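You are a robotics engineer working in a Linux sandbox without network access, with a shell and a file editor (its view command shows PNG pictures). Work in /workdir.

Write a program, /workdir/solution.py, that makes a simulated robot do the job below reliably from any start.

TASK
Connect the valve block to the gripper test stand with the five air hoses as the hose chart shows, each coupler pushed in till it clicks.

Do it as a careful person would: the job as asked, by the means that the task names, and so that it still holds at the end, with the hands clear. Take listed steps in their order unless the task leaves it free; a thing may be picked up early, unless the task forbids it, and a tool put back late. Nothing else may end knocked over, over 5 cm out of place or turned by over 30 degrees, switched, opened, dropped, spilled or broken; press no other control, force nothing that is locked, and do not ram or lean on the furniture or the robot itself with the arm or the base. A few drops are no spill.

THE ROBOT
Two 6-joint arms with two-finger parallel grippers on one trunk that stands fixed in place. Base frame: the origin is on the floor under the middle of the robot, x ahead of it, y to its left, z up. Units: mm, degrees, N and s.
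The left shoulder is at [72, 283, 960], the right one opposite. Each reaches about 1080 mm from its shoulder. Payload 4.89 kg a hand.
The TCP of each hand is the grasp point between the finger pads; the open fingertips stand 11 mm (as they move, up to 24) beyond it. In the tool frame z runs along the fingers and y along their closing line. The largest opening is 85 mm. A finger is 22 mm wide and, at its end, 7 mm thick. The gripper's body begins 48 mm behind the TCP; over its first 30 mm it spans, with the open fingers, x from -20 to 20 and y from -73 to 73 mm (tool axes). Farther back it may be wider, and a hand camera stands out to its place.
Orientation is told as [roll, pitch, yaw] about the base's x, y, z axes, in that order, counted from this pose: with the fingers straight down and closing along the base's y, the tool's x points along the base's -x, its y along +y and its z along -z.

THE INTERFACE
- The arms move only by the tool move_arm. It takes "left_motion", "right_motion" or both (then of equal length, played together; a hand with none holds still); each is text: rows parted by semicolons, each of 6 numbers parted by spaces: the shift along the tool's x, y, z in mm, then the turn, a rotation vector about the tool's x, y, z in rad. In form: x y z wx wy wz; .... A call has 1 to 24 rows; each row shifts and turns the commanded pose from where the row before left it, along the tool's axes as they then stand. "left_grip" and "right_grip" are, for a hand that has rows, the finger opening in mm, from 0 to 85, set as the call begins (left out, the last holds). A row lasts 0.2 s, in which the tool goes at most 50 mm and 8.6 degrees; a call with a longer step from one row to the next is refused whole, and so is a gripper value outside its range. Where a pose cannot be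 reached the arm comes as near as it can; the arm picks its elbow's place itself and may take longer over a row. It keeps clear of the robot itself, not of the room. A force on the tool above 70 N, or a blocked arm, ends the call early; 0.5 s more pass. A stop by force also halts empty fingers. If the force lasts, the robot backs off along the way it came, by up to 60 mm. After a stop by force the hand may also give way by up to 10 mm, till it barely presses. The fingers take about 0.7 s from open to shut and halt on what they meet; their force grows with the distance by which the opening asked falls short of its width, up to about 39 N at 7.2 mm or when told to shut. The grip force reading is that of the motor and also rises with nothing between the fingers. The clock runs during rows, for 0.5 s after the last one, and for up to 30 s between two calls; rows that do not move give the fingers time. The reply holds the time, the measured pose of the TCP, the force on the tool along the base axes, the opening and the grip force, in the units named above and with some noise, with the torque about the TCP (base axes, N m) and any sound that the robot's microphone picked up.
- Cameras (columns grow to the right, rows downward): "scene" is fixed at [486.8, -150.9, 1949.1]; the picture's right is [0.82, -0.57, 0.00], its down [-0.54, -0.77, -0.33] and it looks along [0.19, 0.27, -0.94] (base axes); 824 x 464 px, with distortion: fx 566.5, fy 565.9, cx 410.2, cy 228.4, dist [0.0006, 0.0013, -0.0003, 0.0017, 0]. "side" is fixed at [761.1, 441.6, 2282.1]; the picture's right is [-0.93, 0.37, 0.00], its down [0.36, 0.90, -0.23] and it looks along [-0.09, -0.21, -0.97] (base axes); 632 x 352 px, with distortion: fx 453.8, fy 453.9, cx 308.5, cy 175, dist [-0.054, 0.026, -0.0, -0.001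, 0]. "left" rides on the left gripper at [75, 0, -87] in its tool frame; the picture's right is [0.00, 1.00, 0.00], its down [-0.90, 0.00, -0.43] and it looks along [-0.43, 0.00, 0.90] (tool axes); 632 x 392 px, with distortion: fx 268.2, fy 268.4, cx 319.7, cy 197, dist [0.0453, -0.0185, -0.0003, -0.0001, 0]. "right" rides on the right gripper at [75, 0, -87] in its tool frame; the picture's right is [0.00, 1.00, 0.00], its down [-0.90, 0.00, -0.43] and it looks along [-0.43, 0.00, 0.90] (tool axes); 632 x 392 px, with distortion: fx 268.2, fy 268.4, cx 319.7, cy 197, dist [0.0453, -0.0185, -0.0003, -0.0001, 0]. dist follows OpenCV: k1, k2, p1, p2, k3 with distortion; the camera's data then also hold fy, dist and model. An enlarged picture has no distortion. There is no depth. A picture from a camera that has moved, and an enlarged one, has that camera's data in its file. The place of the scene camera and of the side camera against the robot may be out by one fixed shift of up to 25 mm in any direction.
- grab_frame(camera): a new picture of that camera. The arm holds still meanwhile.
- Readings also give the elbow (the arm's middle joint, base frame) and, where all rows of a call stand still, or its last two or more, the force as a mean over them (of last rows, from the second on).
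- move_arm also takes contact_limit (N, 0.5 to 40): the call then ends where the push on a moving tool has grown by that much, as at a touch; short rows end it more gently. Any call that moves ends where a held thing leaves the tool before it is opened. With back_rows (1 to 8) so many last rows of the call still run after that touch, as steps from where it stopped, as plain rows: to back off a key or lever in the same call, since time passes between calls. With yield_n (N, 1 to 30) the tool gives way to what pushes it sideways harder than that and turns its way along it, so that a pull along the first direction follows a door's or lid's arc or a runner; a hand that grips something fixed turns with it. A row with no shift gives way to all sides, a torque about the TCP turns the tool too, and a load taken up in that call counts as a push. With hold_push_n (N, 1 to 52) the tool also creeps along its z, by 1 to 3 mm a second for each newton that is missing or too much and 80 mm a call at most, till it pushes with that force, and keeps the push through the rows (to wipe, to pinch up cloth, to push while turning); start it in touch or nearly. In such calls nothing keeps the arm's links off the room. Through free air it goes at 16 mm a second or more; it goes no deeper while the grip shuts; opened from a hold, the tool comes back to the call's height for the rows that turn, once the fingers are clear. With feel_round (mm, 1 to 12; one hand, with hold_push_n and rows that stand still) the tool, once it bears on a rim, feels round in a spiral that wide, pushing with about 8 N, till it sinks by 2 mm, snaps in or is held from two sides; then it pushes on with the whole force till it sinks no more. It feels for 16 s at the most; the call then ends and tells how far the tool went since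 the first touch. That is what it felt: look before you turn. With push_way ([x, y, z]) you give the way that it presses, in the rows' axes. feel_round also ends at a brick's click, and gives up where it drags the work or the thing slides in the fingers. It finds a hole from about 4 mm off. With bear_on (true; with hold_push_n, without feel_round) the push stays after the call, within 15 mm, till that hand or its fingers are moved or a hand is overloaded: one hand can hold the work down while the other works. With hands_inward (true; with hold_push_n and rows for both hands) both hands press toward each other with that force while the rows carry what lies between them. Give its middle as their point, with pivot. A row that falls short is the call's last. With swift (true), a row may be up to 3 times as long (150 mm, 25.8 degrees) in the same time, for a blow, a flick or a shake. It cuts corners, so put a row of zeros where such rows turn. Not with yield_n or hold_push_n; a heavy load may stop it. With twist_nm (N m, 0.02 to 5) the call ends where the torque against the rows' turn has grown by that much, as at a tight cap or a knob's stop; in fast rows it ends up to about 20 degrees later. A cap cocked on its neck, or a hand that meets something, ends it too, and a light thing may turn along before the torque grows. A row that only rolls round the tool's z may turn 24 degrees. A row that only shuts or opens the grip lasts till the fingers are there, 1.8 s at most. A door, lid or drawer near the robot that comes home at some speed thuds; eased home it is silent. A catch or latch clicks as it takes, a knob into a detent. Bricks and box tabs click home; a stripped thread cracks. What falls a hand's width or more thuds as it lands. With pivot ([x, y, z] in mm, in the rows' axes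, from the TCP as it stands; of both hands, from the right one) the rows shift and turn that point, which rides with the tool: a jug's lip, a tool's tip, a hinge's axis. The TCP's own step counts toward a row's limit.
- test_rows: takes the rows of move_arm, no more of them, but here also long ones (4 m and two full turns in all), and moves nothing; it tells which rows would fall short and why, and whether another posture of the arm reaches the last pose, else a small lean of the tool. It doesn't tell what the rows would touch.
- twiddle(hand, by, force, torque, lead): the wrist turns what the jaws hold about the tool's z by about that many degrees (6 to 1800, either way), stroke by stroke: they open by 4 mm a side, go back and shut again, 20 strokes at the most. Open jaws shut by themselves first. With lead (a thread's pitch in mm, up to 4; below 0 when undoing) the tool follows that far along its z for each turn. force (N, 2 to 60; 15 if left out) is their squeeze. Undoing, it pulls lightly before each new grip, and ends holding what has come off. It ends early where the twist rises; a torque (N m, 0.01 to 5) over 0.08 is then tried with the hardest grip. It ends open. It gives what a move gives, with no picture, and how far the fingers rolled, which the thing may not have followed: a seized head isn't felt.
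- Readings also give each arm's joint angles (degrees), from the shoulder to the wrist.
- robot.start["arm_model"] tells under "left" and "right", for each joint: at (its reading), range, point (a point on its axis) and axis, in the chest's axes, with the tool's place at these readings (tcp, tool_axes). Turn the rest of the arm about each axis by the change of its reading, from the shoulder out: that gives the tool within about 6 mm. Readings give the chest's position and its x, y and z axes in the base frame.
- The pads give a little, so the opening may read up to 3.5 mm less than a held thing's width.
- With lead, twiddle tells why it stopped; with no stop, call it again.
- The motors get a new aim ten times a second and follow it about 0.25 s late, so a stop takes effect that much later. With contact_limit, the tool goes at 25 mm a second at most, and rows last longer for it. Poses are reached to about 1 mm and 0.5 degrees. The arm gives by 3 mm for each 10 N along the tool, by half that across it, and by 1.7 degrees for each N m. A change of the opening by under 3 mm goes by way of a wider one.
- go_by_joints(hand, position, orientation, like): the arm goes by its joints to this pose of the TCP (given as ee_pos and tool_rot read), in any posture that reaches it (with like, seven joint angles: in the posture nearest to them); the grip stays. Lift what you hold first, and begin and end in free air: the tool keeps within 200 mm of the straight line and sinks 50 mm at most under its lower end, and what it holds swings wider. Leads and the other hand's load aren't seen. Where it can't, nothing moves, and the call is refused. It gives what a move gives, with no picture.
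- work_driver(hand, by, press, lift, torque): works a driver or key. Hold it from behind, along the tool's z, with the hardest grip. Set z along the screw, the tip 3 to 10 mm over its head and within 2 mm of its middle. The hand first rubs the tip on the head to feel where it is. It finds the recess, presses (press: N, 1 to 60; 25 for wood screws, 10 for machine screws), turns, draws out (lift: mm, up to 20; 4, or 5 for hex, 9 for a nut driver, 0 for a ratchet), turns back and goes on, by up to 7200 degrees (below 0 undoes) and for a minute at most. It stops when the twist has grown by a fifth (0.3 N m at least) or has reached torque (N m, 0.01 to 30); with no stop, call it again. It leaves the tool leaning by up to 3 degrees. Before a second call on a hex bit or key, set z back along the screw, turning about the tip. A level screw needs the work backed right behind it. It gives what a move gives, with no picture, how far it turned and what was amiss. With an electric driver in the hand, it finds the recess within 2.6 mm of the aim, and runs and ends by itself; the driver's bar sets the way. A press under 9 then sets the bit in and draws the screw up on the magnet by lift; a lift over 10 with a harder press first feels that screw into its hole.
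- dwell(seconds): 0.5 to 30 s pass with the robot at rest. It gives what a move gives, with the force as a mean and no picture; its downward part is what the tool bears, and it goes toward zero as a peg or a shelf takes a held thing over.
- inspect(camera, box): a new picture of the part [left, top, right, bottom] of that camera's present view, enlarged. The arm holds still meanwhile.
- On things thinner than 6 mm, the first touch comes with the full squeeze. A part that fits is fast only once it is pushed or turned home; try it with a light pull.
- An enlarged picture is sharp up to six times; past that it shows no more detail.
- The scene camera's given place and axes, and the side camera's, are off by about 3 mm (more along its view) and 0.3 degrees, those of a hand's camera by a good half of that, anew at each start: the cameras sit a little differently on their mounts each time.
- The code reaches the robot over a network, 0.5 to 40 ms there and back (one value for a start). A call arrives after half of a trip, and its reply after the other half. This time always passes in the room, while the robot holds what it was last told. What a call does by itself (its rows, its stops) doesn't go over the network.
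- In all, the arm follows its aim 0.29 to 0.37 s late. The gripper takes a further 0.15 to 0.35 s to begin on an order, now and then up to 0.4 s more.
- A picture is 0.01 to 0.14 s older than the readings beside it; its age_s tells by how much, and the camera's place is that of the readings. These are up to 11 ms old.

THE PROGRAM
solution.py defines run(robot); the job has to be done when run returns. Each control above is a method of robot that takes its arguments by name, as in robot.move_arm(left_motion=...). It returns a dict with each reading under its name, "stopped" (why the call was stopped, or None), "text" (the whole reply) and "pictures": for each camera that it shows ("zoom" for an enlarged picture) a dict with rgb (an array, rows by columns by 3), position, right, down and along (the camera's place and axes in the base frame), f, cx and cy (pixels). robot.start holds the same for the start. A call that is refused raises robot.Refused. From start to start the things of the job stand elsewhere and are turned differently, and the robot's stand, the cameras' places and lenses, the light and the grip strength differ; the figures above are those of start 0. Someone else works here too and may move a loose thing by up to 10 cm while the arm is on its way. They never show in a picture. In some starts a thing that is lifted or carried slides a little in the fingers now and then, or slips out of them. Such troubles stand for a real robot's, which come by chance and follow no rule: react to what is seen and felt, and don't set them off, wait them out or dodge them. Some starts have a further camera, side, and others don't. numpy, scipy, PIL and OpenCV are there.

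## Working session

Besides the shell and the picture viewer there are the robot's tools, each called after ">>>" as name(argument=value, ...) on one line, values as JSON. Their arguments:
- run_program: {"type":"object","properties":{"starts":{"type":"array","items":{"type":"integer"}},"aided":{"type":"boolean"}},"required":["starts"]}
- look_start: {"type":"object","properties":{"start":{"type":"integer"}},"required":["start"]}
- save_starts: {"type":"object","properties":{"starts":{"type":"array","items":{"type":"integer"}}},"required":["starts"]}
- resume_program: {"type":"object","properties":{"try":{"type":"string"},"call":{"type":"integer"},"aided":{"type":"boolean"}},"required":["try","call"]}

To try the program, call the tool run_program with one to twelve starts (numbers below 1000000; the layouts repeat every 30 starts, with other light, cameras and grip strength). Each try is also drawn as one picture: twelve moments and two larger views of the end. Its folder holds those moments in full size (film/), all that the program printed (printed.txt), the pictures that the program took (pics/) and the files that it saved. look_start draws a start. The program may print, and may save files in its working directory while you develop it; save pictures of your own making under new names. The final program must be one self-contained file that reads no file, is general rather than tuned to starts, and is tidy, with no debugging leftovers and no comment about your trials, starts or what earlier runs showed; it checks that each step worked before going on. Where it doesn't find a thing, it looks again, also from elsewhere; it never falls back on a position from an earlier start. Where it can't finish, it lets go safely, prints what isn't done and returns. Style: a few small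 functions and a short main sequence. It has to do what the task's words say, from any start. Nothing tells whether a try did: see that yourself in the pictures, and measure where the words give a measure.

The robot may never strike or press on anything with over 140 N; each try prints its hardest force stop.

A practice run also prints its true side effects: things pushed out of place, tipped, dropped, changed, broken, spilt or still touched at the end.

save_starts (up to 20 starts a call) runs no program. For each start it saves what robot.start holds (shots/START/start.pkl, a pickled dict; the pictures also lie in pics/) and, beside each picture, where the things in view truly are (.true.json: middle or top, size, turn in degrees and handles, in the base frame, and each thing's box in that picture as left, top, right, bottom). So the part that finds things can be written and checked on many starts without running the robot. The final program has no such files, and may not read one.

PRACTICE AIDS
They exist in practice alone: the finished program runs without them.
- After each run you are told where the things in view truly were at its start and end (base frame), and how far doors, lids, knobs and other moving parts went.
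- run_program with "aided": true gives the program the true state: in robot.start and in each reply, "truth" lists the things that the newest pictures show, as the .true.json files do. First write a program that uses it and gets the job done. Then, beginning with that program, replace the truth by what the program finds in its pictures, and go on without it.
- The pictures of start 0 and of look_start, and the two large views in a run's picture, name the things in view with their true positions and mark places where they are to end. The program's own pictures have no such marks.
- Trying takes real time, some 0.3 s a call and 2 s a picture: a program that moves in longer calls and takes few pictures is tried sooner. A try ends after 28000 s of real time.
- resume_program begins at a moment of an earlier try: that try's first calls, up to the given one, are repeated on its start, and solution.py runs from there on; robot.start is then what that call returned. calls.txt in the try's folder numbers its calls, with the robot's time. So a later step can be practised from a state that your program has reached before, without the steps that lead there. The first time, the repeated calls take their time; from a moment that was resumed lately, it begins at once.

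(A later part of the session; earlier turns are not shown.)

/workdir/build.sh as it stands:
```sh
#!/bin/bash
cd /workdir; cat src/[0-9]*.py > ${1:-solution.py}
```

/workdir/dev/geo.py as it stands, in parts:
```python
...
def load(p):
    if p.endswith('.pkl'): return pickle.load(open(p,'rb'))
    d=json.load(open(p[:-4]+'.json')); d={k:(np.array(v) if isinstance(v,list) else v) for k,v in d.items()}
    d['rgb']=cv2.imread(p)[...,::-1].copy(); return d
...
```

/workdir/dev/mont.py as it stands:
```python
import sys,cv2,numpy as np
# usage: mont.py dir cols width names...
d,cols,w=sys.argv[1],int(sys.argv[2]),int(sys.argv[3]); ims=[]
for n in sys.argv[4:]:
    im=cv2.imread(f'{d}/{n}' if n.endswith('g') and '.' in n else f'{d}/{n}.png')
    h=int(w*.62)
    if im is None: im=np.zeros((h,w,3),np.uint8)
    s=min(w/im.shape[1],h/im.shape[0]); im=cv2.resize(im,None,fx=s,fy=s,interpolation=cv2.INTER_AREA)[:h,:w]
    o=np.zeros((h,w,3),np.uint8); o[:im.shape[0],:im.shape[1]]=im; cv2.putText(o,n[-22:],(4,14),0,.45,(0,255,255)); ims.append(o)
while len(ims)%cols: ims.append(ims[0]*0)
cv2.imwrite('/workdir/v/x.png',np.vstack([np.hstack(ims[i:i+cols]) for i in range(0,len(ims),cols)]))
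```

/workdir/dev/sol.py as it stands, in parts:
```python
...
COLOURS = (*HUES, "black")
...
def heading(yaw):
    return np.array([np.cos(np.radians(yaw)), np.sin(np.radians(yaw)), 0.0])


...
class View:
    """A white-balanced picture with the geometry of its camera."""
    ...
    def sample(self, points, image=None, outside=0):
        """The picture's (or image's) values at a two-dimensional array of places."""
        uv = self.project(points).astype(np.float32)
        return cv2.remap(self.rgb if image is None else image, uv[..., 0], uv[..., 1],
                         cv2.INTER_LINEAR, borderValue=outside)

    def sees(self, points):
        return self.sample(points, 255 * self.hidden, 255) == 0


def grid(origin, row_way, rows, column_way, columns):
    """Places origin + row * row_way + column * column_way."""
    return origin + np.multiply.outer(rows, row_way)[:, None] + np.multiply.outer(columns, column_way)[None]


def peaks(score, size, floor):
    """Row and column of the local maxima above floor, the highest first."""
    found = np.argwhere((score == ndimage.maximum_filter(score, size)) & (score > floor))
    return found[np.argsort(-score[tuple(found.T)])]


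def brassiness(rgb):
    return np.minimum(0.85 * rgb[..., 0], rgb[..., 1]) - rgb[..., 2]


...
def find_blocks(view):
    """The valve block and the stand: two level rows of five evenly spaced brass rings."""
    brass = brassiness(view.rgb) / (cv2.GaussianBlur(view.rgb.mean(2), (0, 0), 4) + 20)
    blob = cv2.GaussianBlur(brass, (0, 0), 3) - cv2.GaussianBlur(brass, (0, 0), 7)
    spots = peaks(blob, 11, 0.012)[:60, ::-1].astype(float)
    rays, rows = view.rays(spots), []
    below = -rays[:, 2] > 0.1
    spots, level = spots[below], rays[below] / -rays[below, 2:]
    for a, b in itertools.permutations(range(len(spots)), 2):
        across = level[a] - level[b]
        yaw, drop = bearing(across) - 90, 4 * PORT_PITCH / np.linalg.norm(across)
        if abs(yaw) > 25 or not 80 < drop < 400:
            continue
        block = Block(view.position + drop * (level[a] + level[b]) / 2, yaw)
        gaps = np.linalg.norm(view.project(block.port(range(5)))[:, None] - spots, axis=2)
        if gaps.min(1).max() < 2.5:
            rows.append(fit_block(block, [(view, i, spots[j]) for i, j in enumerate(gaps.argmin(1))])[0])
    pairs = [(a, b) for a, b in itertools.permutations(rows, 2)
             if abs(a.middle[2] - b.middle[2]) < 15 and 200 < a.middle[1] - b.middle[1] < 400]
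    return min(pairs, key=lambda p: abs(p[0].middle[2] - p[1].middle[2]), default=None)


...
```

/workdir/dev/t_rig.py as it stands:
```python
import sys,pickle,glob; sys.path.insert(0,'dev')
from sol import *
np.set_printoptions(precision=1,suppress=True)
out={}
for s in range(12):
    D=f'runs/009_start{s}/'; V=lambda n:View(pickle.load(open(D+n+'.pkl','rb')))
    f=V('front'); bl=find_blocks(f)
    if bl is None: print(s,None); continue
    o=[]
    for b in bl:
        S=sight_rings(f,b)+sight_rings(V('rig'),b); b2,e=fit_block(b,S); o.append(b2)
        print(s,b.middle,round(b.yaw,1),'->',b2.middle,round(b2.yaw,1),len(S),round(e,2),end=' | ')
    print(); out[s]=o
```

View /workdir/v/x.png

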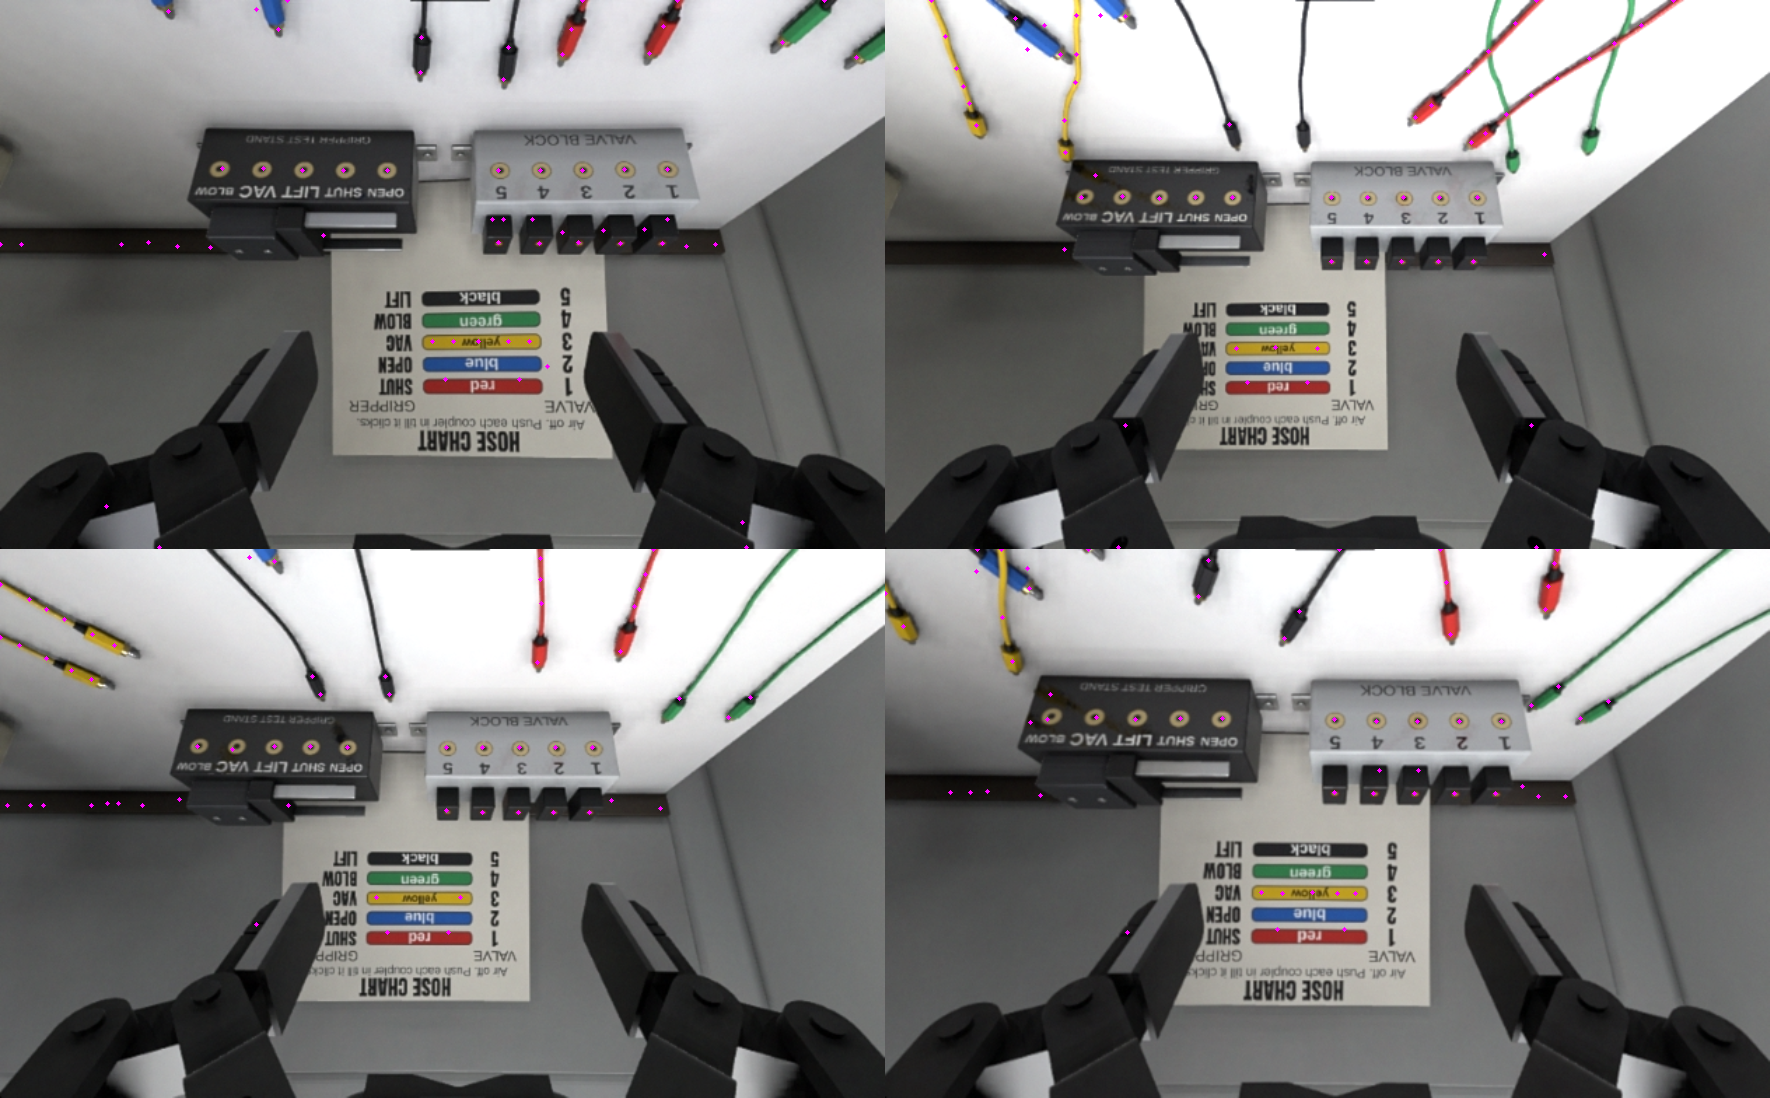

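```bash
cd /workdir && python - <<'E'
p='src/20_rig.py'; s=open(p).read()
s=s.replace("""    brass = brassiness(view.rgb) / (cv2.GaussianBlur(view.rgb.mean(2), (0, 0), 4) + 20)
""","""    brass = np.maximum(brassiness(view.rgb), 0) / np.median(view.rgb)
""").replace("peaks(blob, 11, 0.012)[:60","peaks(blob, 11, 0.01)[:60").replace("gaps.min(1).max() < 2.5","gaps.min(1).max() < 4")
open(p,'w').write(s)
E
./build.sh dev/sol.py && python dev/t_rig.py
```

```text
0 [841.9 207.3 910.5] -0.1 -> [843.7 207.9 908.8] -0.0 10 0.07 | 0 [843.1 -61.8 908.9] -0.1 -> [843.6 -61.9 908.9] -0.0 10 0.04 | 
1 [852.9 262.5 907.1] 0.6 -> [849.3 261.6 908.8] 0.2 10 0.04 | 1 [848.8  -7.3 910.5] 0.8 -> [849.4  -8.1 909.2] 0.4 10 0.06 | 
2 [789.9 259.  912.6] 0.3 -> [791.2 261.4 910.8] 0.0 10 0.05 | 2 [796.1 -10.7 908.7] 0.1 -> [792.3  -8.4 910.1] 0.0 10 0.05 | 
3 [848.5 210.3 908.9] -0.3 -> [847.4 210.2 909.1] -0.0 10 0.07 | 3 [843.2 -57.5 911.6] 0.4 -> [847.  -59.7 909.1] -0.1 10 0.05 | 
4 [843.4 206.6 909.3] -0.0 -> [843.  206.9 909.3] -0.2 10 0.07 | 4 [832.9 -58.  915.3] 2.0 -> [841.6 -62.4 909.7] 0.1 9 0.09 | 
5 [846.8 209.4 909. ] -0.3 -> [845.6 209.5 908.9] 0.1 10 0.05 | 5 [842.  -58.1 911.3] 0.3 -> [845.2 -60.2 909.3] 0.1 10 0.05 | 
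6 [794.9 259.5 910. ] 0.5 -> [795.  260.2 909.3] 0.2 10 0.05 | 6 [794.2  -9.1 910.5] 0.3 -> [794.1  -9.6 910.8] 0.2 10 0.08 | 
7 [845.7 310.3 910.9] -0.3 -> [846.8 311.3 909.9] 0.2 10 0.06 | 7 [848.6  41.7 909.1] 0.1 -> [847.4  41.5 909.8] 0.2 10 0.05 | 
8 [849.4 207.7 909.7] -0.2 -> [848.9 207.8 910.3] -0.2 10 0.05 | 8 [846.3 -60.7 912.1] 0.4 -> [848.5 -62.1 910. ] -0.2 10 0.07 | 
9 [845.8 210.4 910.9] -0.5 -> [845.5 211.2 911. ] -0.3 10 0.06 | 9 [844.8 -58.2 911.3] 0.3 -> [846.  -58.9 909.8] -0.2 10 0.09 | 
10 [795.  211.4 912. ] -0.1 -> [794.6 211.6 911.1] -0.4 10 0.07 | 10 [784.8 -52.  918.6] 1.7 -> [796.1 -58.6 908.9] -0.3 9 0.1 | 
11 [844.5 308.4 909.6] -0.7 -> [843.7 309.  909.6] -0.3 10 0.11 | 11 [845.   39.  909.1] -0.5 -> [844.7  39.3 908.4] -0.3 10 0.08 | 
```

```bash
cd /workdir && cat > dev/t_ortho.py <<'E'
import sys,pickle,glob; sys.path.insert(0,'dev')
from sol import *
ims=[]
for s in map(int,sys.argv[1:]):
    P=grid(np.array([0,0,866.]),np.array([1.,0,0]),np.arange(960,420,-1.),np.array([0,1.,0]),np.arange(680,-420,-1.))
    best=np.full(P.shape[:2],1e9); out=np.zeros(P.shape,np.float32)
    for n in ('t0','t1','t2'):
        v=View(pickle.load(open(f'runs/009_start{s}/{n}.pkl','rb')))
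        d=np.linalg.norm(P[...,:2]-v.position[:2],axis=2)+1e6*~v.sees(P)
        m=d<best; out[m]=v.sample(P)[m]; best=np.minimum(best,d)
    ims.append(cv2.resize(np.clip(out[...,::-1],0,255).astype(np.uint8),None,fx=.85,fy=.85))
cv2.imwrite('v/x.png',np.vstack([np.hstack(ims[i:i+2]) for i in range(0,len(ims),2)]))
E
python dev/t_ortho.py 0 1 2 3 4 5; cp v/x.png v/y.png; python dev/t_ortho.py 6 7 8 9 10 11
```

```text
(no output)
```

View /workdir/v/y.png

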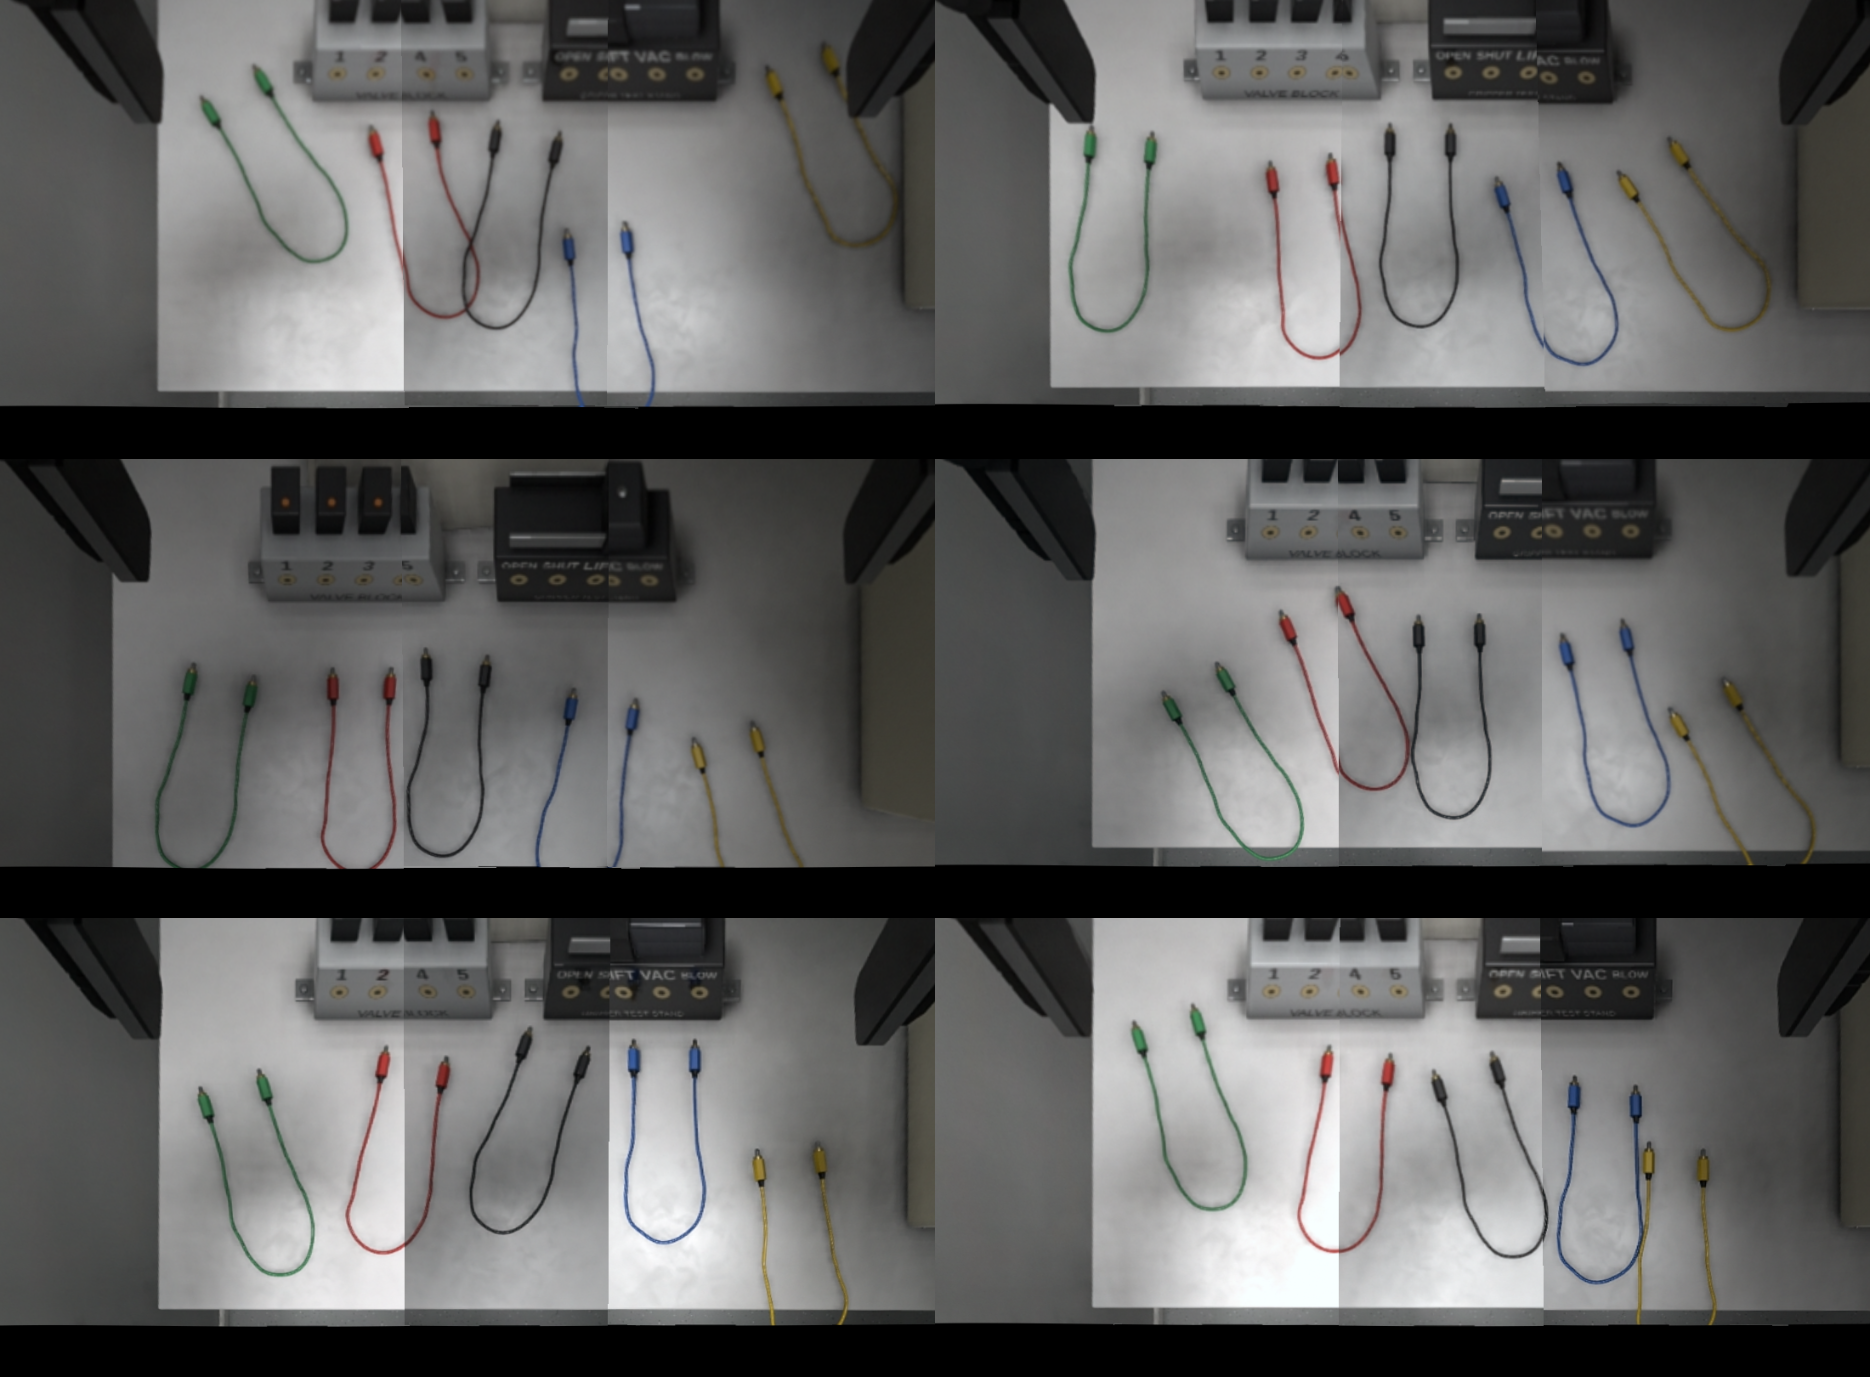

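View /workdir/v/x.png

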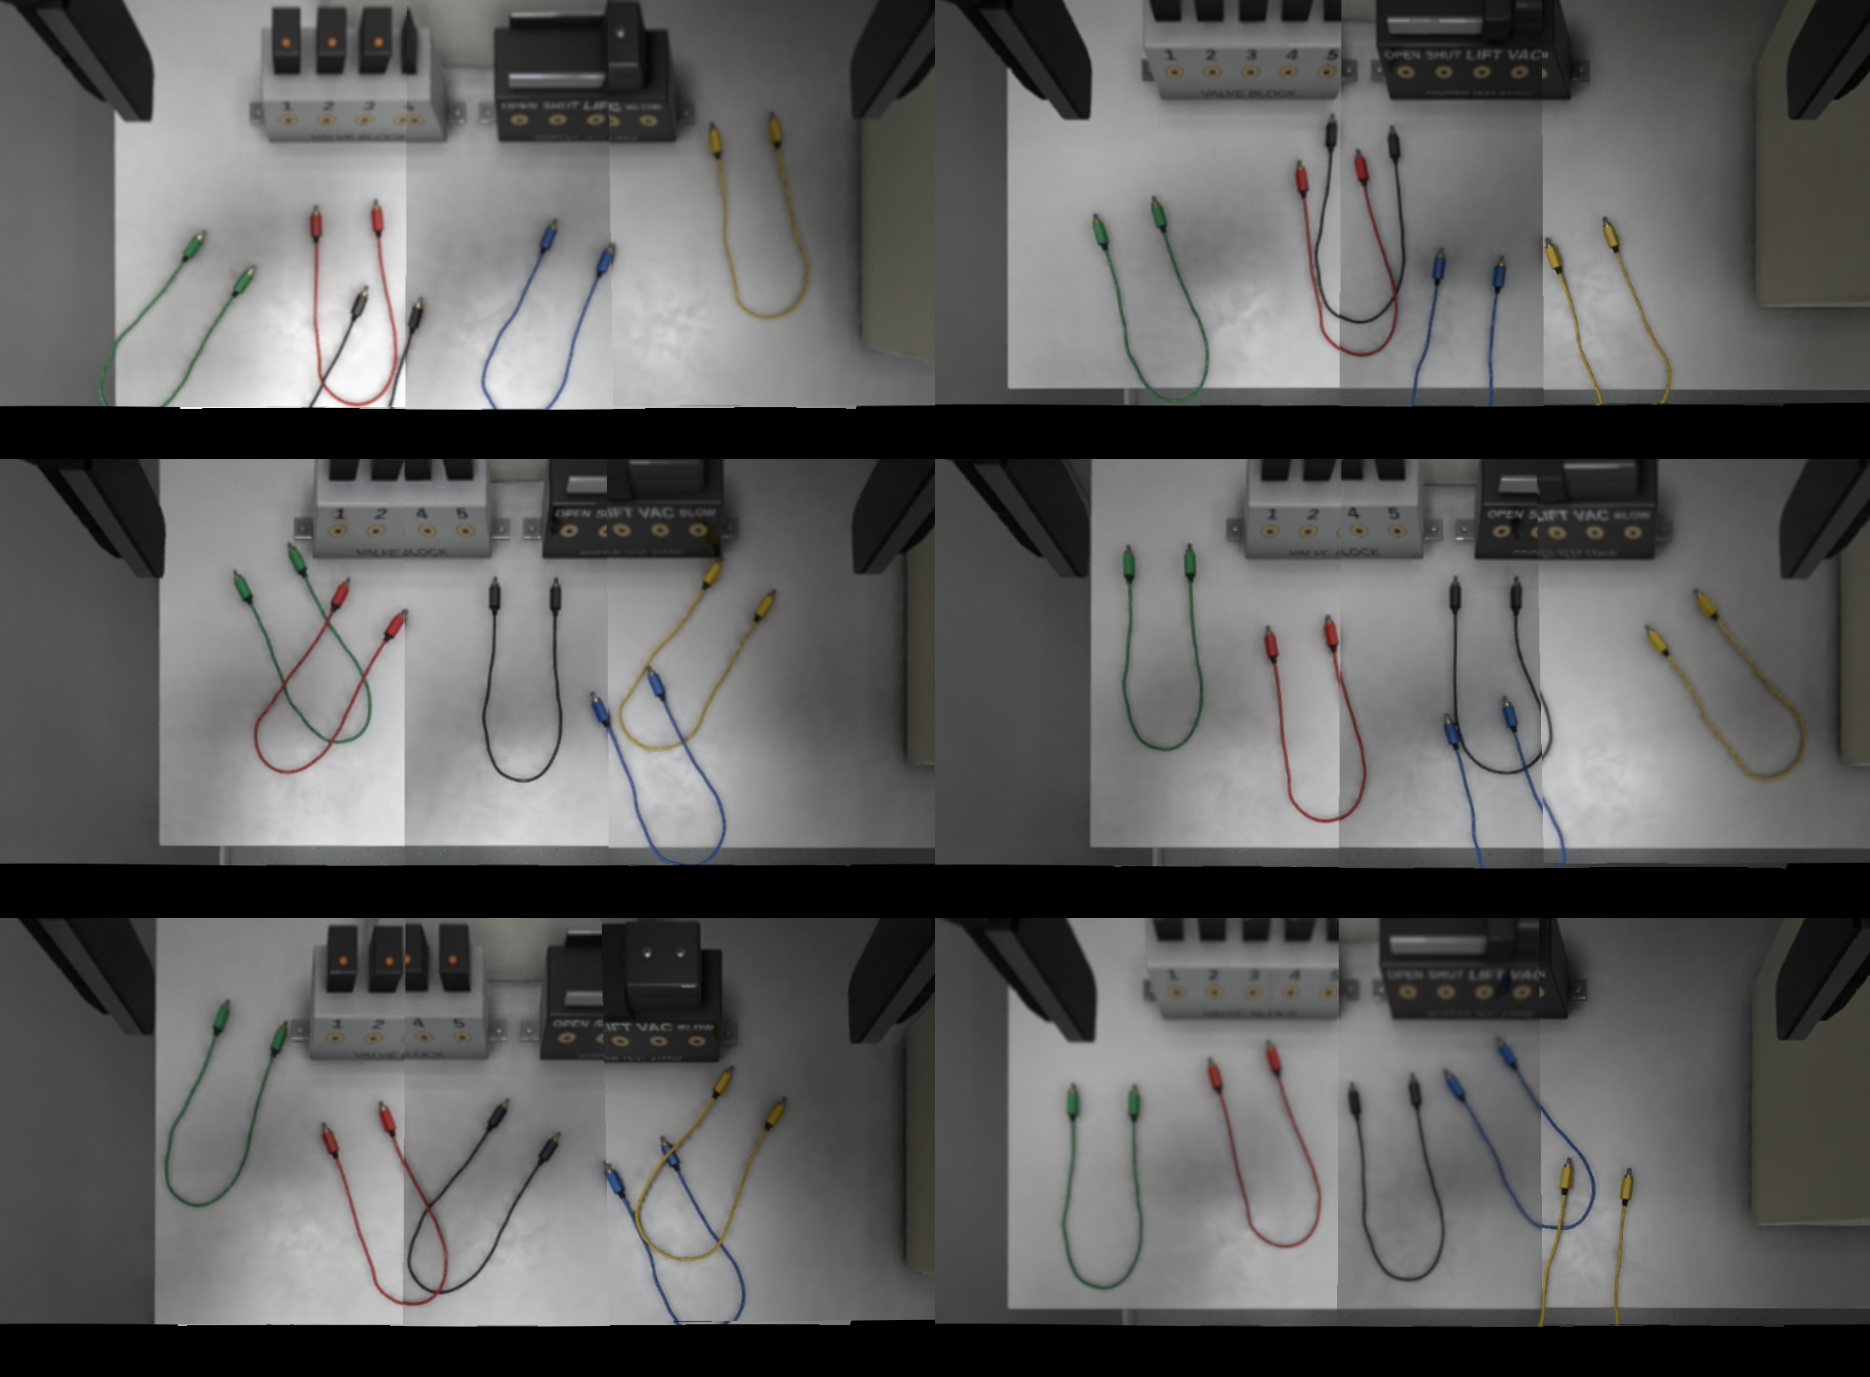

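```bash
cd /workdir && python dev/mont.py runs 3 620 008_start1/p0b 008_start1/p1b 008_start1/p2b 008_start1/p3b 007_start0/e 007_start0/f 004_start0/c 004_start0/e 004_start0/l; python - <<'E'
import pickle,json,glob,numpy as np
s=pickle.load(open('shots/0/start.pkl','rb'))
print(s.keys())
for k in ('left','right'):
    m=s['arm_model'][k]; print(k); 
    for kk,v in m.items():
        if isinstance(v,list) and isinstance(v[0],dict):
            for j in v: print('  ',j)
        else: print(' ',kk,v)
names={}
for S in range(30):
    for f in glob.glob(f'shots/{S}/pics/*.true.json'):
        d=json.load(open(f)); d=d if isinstance(d,list) else d.get('things',d)
        for t in d:
            if 'coupler' not in t['name']: names.setdefault(t['name'],{})[S]=t
for n,v in names.items(): print(n,len(v),{k:x for k,x in list(v.values())[0].items() if k!='box'}, sorted({round(t.get('yaw',0)) for t in v.values()}) if 'hose' not in n else '')
E
```

```text
dict_keys(['stopped', 'text', 't', 'left_ee_pos', 'left_tool_rot', 'left_ft_force', 'left_torque', 'left_gripper_width', 'left_gripper_force', 'left_joint angles', 'left_elbow', 'right_ee_pos', 'right_tool_rot', 'right_ft_force', 'right_torque', 'right_gripper_width', 'right_gripper_force', 'right_joint angles', 'right_elbow', 'chest position', 'chest axes', 'pictures', 'arm_model'])
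left
  at [-4.92, -2.35, 0.0, 80.0, 77.64, 90.0, -4.93]
  range [[-170.0, 170.0], [-95.0, 112.0], [0.0, 0.0], [2.0, 164.0], [-66.0, 273.0], [-170.0, 170.0], [-175.0, 175.0]]
  point [[60.0, 420.0, 0.0], [71.8, 282.5, 0.0], [71.8, 282.5, 0.0], [43.2, 411.5, 424.6], [424.7, 444.4, 508.5], [435.6, 317.8, 508.5], [535.2, 326.4, 408.5]]
  axis [[0.0, 0.0, -1.0], [-0.0858, 0.9963, 0.0], [0.0, 0.0, 0.0], [-0.0858, 0.9963, 0.0], [0.0858, -0.9963, 0.0], [0.9963, 0.0858, 0.0], [0.0, 0.0, 1.0]]
  slides [False, False, False, False, False, False, False]
  tcp [535.2, 326.4, 266.5]
  tool_axes [[-1.0, 0.0001, 0.0], [0.0002, 1.0, 0.0], [0.0, 0.0, -1.0]]
right
  at [21.47, -0.64, 0.0, 80.78, 80.14, 90.0, 21.48]
  range [[-170.0, 170.0], [-95.0, 112.0], [0.0, 0.0], [2.0, 164.0], [-66.0, 273.0], [-170.0, 170.0], [-175.0, 175.0]]
  point [[60.0, -420.0, 0.0], [9.5, -291.6, 0.0], [9.5, -291.6, 0.0], [53.0, -415.2, 425.0], [412.4, -273.9, 492.1], [365.9, -155.7, 492.1], [459.0, -119.1, 392.1]]
  axis [[0.0, 0.0, 1.0], [-0.366, 0.9306, 0.0], [0.0, 0.0, 0.0], [-0.366, 0.9306, 0.0], [0.366, -0.9306, 0.0], [-0.9306, -0.366, -0.0001], [0.0001, 0.0001, -1.0]]
  slides [False, False, False, False, False, False, False]
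  tcp [459.0, -119.1, 250.1]
  tool_axes [[-1.0, 0.0002, -0.0001], [0.0002, 1.0, 0.0001], [0.0001, 0.0001, -1.0]]
green air hose 30 {'name': 'green air hose', 'centre': [739.0, 338.0, 863.0], 'corners': [[849.0, 362.0, 866.0], [812.0, 424.0, 866.0], [656.0, 320.0, 862.0], [679.0, 276.0, 862.0]], 'top_z': 866.0} 
red air hose 30 {'name': 'red air hose', 'centre': [678.0, 173.0, 863.0], 'corners': [[790.0, 168.0, 866.0], [774.0, 235.0, 866.0], [596.0, 181.0, 862.0], [605.0, 129.0, 862.0]], 'top_z': 866.0} 
black air hose 30 {'name': 'black air hose', 'centre': [667.0, 88.0, 864.0], 'corners': [[779.0, 102.0, 866.0], [592.0, 130.0, 866.0], [584.0, 77.0, 862.0], [766.0, 32.0, 866.0]], 'top_z': 867.0} 
blue air hose 30 {'name': 'blue air hose', 'centre': [549.0, -38.0, 862.0], 'corners': [[660.0, -61.0, 866.0], [651.0, 10.0, 866.0], [476.0, -11.0, 861.0], [481.0, -79.0, 861.0]], 'top_z': 866.0} 
yellow air hose 30 {'name': 'yellow air hose', 'centre': [761.0, -315.0, 863.0], 'corners': [[874.0, -306.0, 866.0], [846.0, -240.0, 866.0], [677.0, -317.0, 862.0], [703.0, -371.0, 862.0]], 'top_z': 866.0} 
beige lamp supply 3 {'name': 'beige lamp supply', 'centre': [740.0, -480.0, 1015.0], 'size': [200.0, 280.0, 311.0], 'yaw': -90.0, 'tilt': 0, 'foot_top_z': [860.0, 1171.0], 'handles': [[740.0, -480.0, 1161.0]]} [-90]
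```

View /workdir/v/x.png

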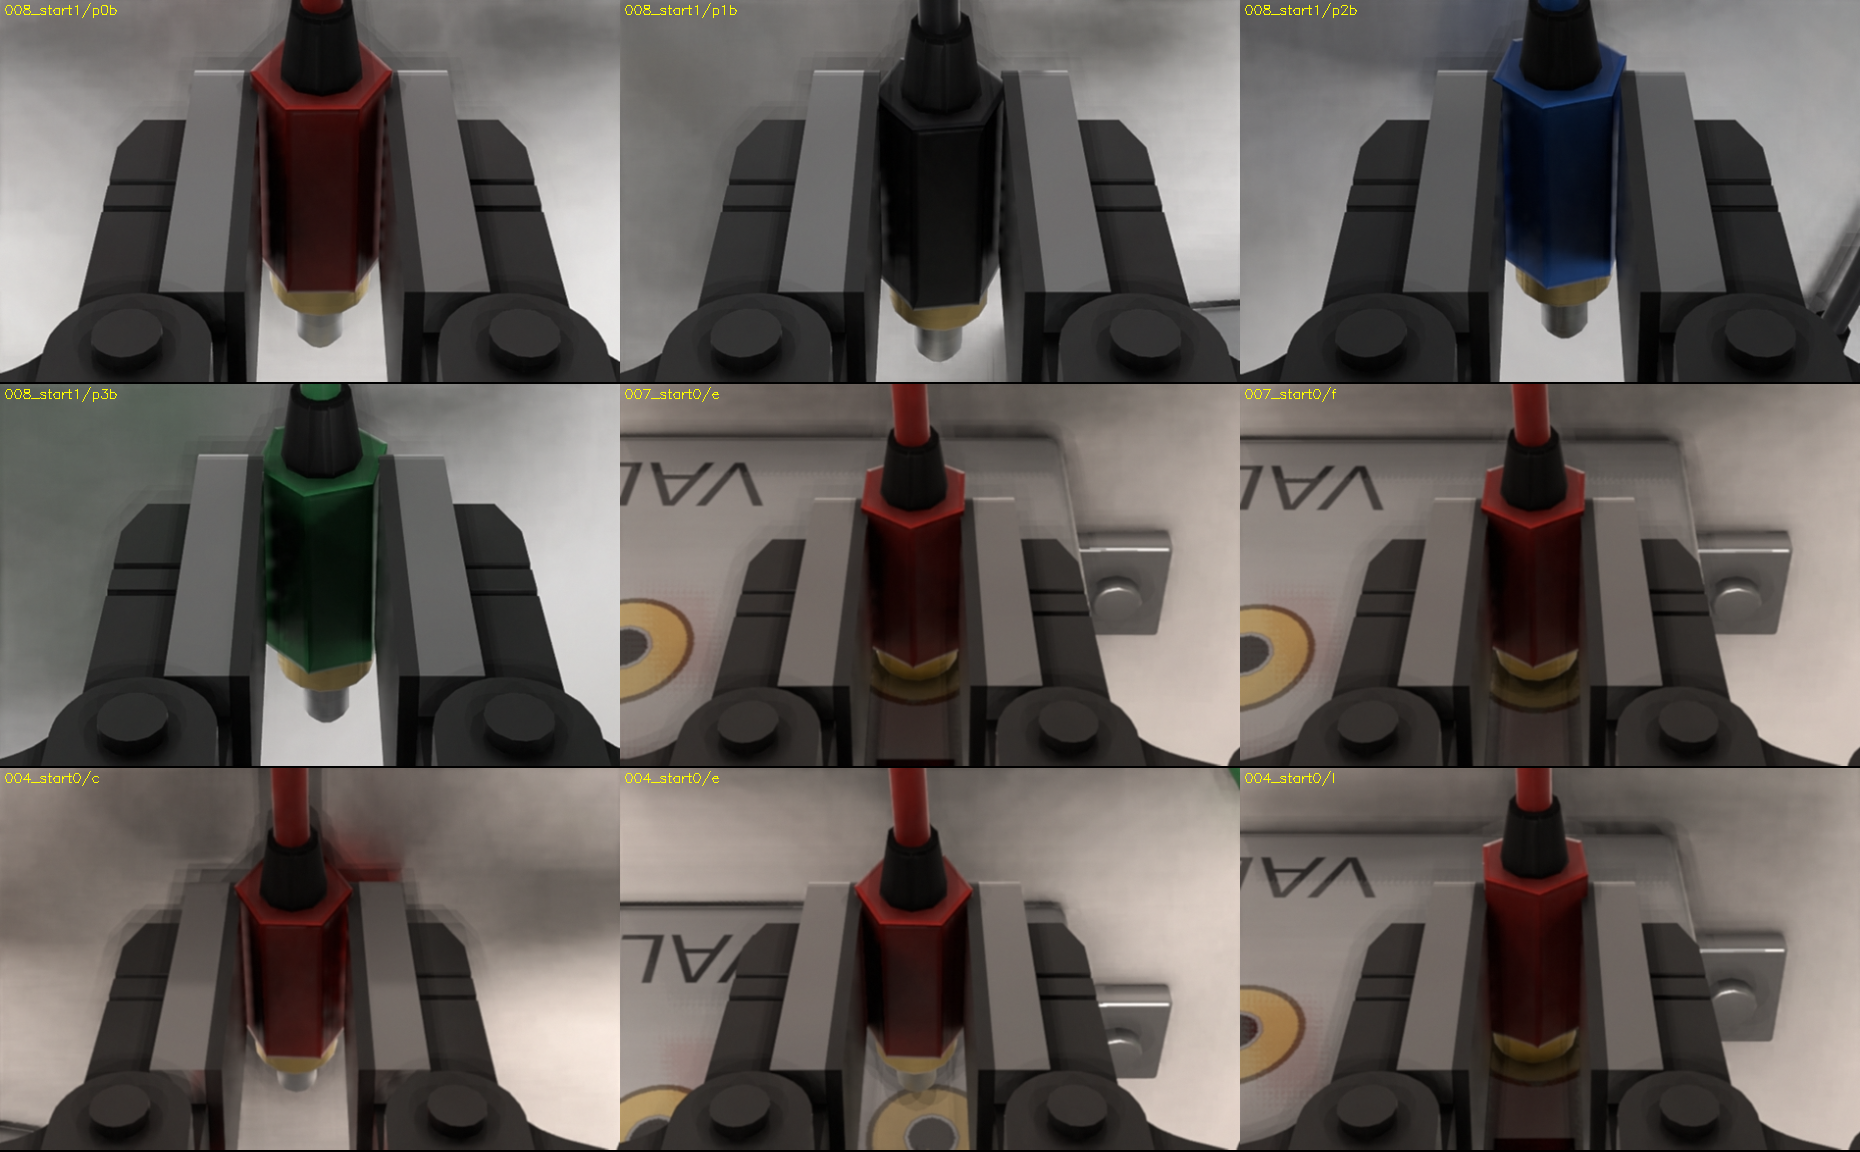

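```bash
cd /workdir && cat > dev/truth.py <<'E'
import json,glob,numpy as np
def couplers(S):
    out=[]
    for f in sorted(glob.glob(f'shots/{S}/pics/*.true.json')):
        d=json.load(open(f)); d=d if isinstance(d,list) else d.get('things',d)
        for t in d:
            if 'coupler' in t['name'] and 'yaw' in t:
                y=t['yaw']+90; c=np.array(t['centre'])-3*np.array([np.cos(np.radians(y)),np.sin(np.radians(y)),0])
                if not any(np.linalg.norm(c-o[1])<3 for o in out): out.append((t['name'].split()[0],c,y))
    return out
E
cat > dev/t_col.py <<'E'
import sys,pickle,glob; sys.path.insert(0,'dev')
from sol import *
from truth import couplers
np.set_printoptions(precision=2,suppress=True,linewidth=170)
acc={}
for s in range(12):
    vs=[View(pickle.load(open(f'runs/009_start{s}/{n}.pkl','rb'))) for n in ('t0','t1','t2')]
    for col,c,y in couplers(s):
        v=min(vs,key=lambda v:abs(v.position[1]-c[1]))
        P=grid(c,heading(y),np.arange(-60,41.),heading(y+90),np.arange(-30,31.))
        im=v.sample(P); bg=np.median(im.reshape(-1,3),axis=0); r=im/bg
        k=r[48:72].mean((0,2)); j=int(round(ndimage.center_of_mass(np.maximum(.8-k,0))[0]))
        h=r[25:35].min(2).argmin(1)
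        acc.setdefault(col,[]).append(np.r_[r[54:66,j-3:j+4].mean((0,1)),r[np.arange(25,35),h].mean(0),r[43:46,j-1:j+2].mean((0,1))])
        acc.setdefault('im'+col,[]).append(r)
for k in COLOURS:
    a=np.array(acc[k]); print(k,len(a),'body',np.median(a[:,:3],0),'hose',np.median(a[:,3:6],0),'relief',np.median(a[:,6:],0),'| body 5-95%',np.percentile(a[:,:3].max(1),[5,95]),'hose min 95%',np.percentile(a[:,3:6].min(1),95), 'hose chroma 5%',np.percentile(np.ptp(a[:,3:6],axis=1),[5,95]))
cv2.imwrite('v/x.png',cv2.resize(np.vstack([np.hstack([np.clip(r[::-1,:,::-1]*200,0,255) for r in acc['im'+k][:20]]) for k in COLOURS]).astype(np.uint8),None,fx=1.5,fy=1.5))
E
python dev/t_col.py
```

```text
red 24 body [0.82 0.3  0.29] hose [0.7  0.42 0.42] relief [0.23 0.19 0.19] | body 5-95% [0.76 0.88] hose min 95% 0.5176927 hose chroma 5% [0.2  0.32]
yellow 24 body [1.   0.86 0.33] hose [0.92 0.84 0.55] relief [0.29 0.27 0.17] | body 5-95% [0.76 1.07] hose min 95% 0.6145378 hose chroma 5% [0.09 0.46]
green 24 body [0.33 0.65 0.43] hose [0.46 0.62 0.5 ] relief [0.18 0.22 0.19] | body 5-95% [0.61 0.71] hose min 95% 0.538068 hose chroma 5% [0.12 0.2 ]
blue 24 body [0.31 0.47 0.77] hose [0.43 0.51 0.68] relief [0.2  0.22 0.25] | body 5-95% [0.7  0.84] hose min 95% 0.5312757 hose chroma 5% [0.19 0.32]
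black 24 body [0.29 0.29 0.3 ] hose [0.35 0.34 0.35] relief [0.2  0.19 0.19] | body 5-95% [0.24 0.33] hose min 95% 0.4240594 hose chroma 5% [0.   0.06]
```

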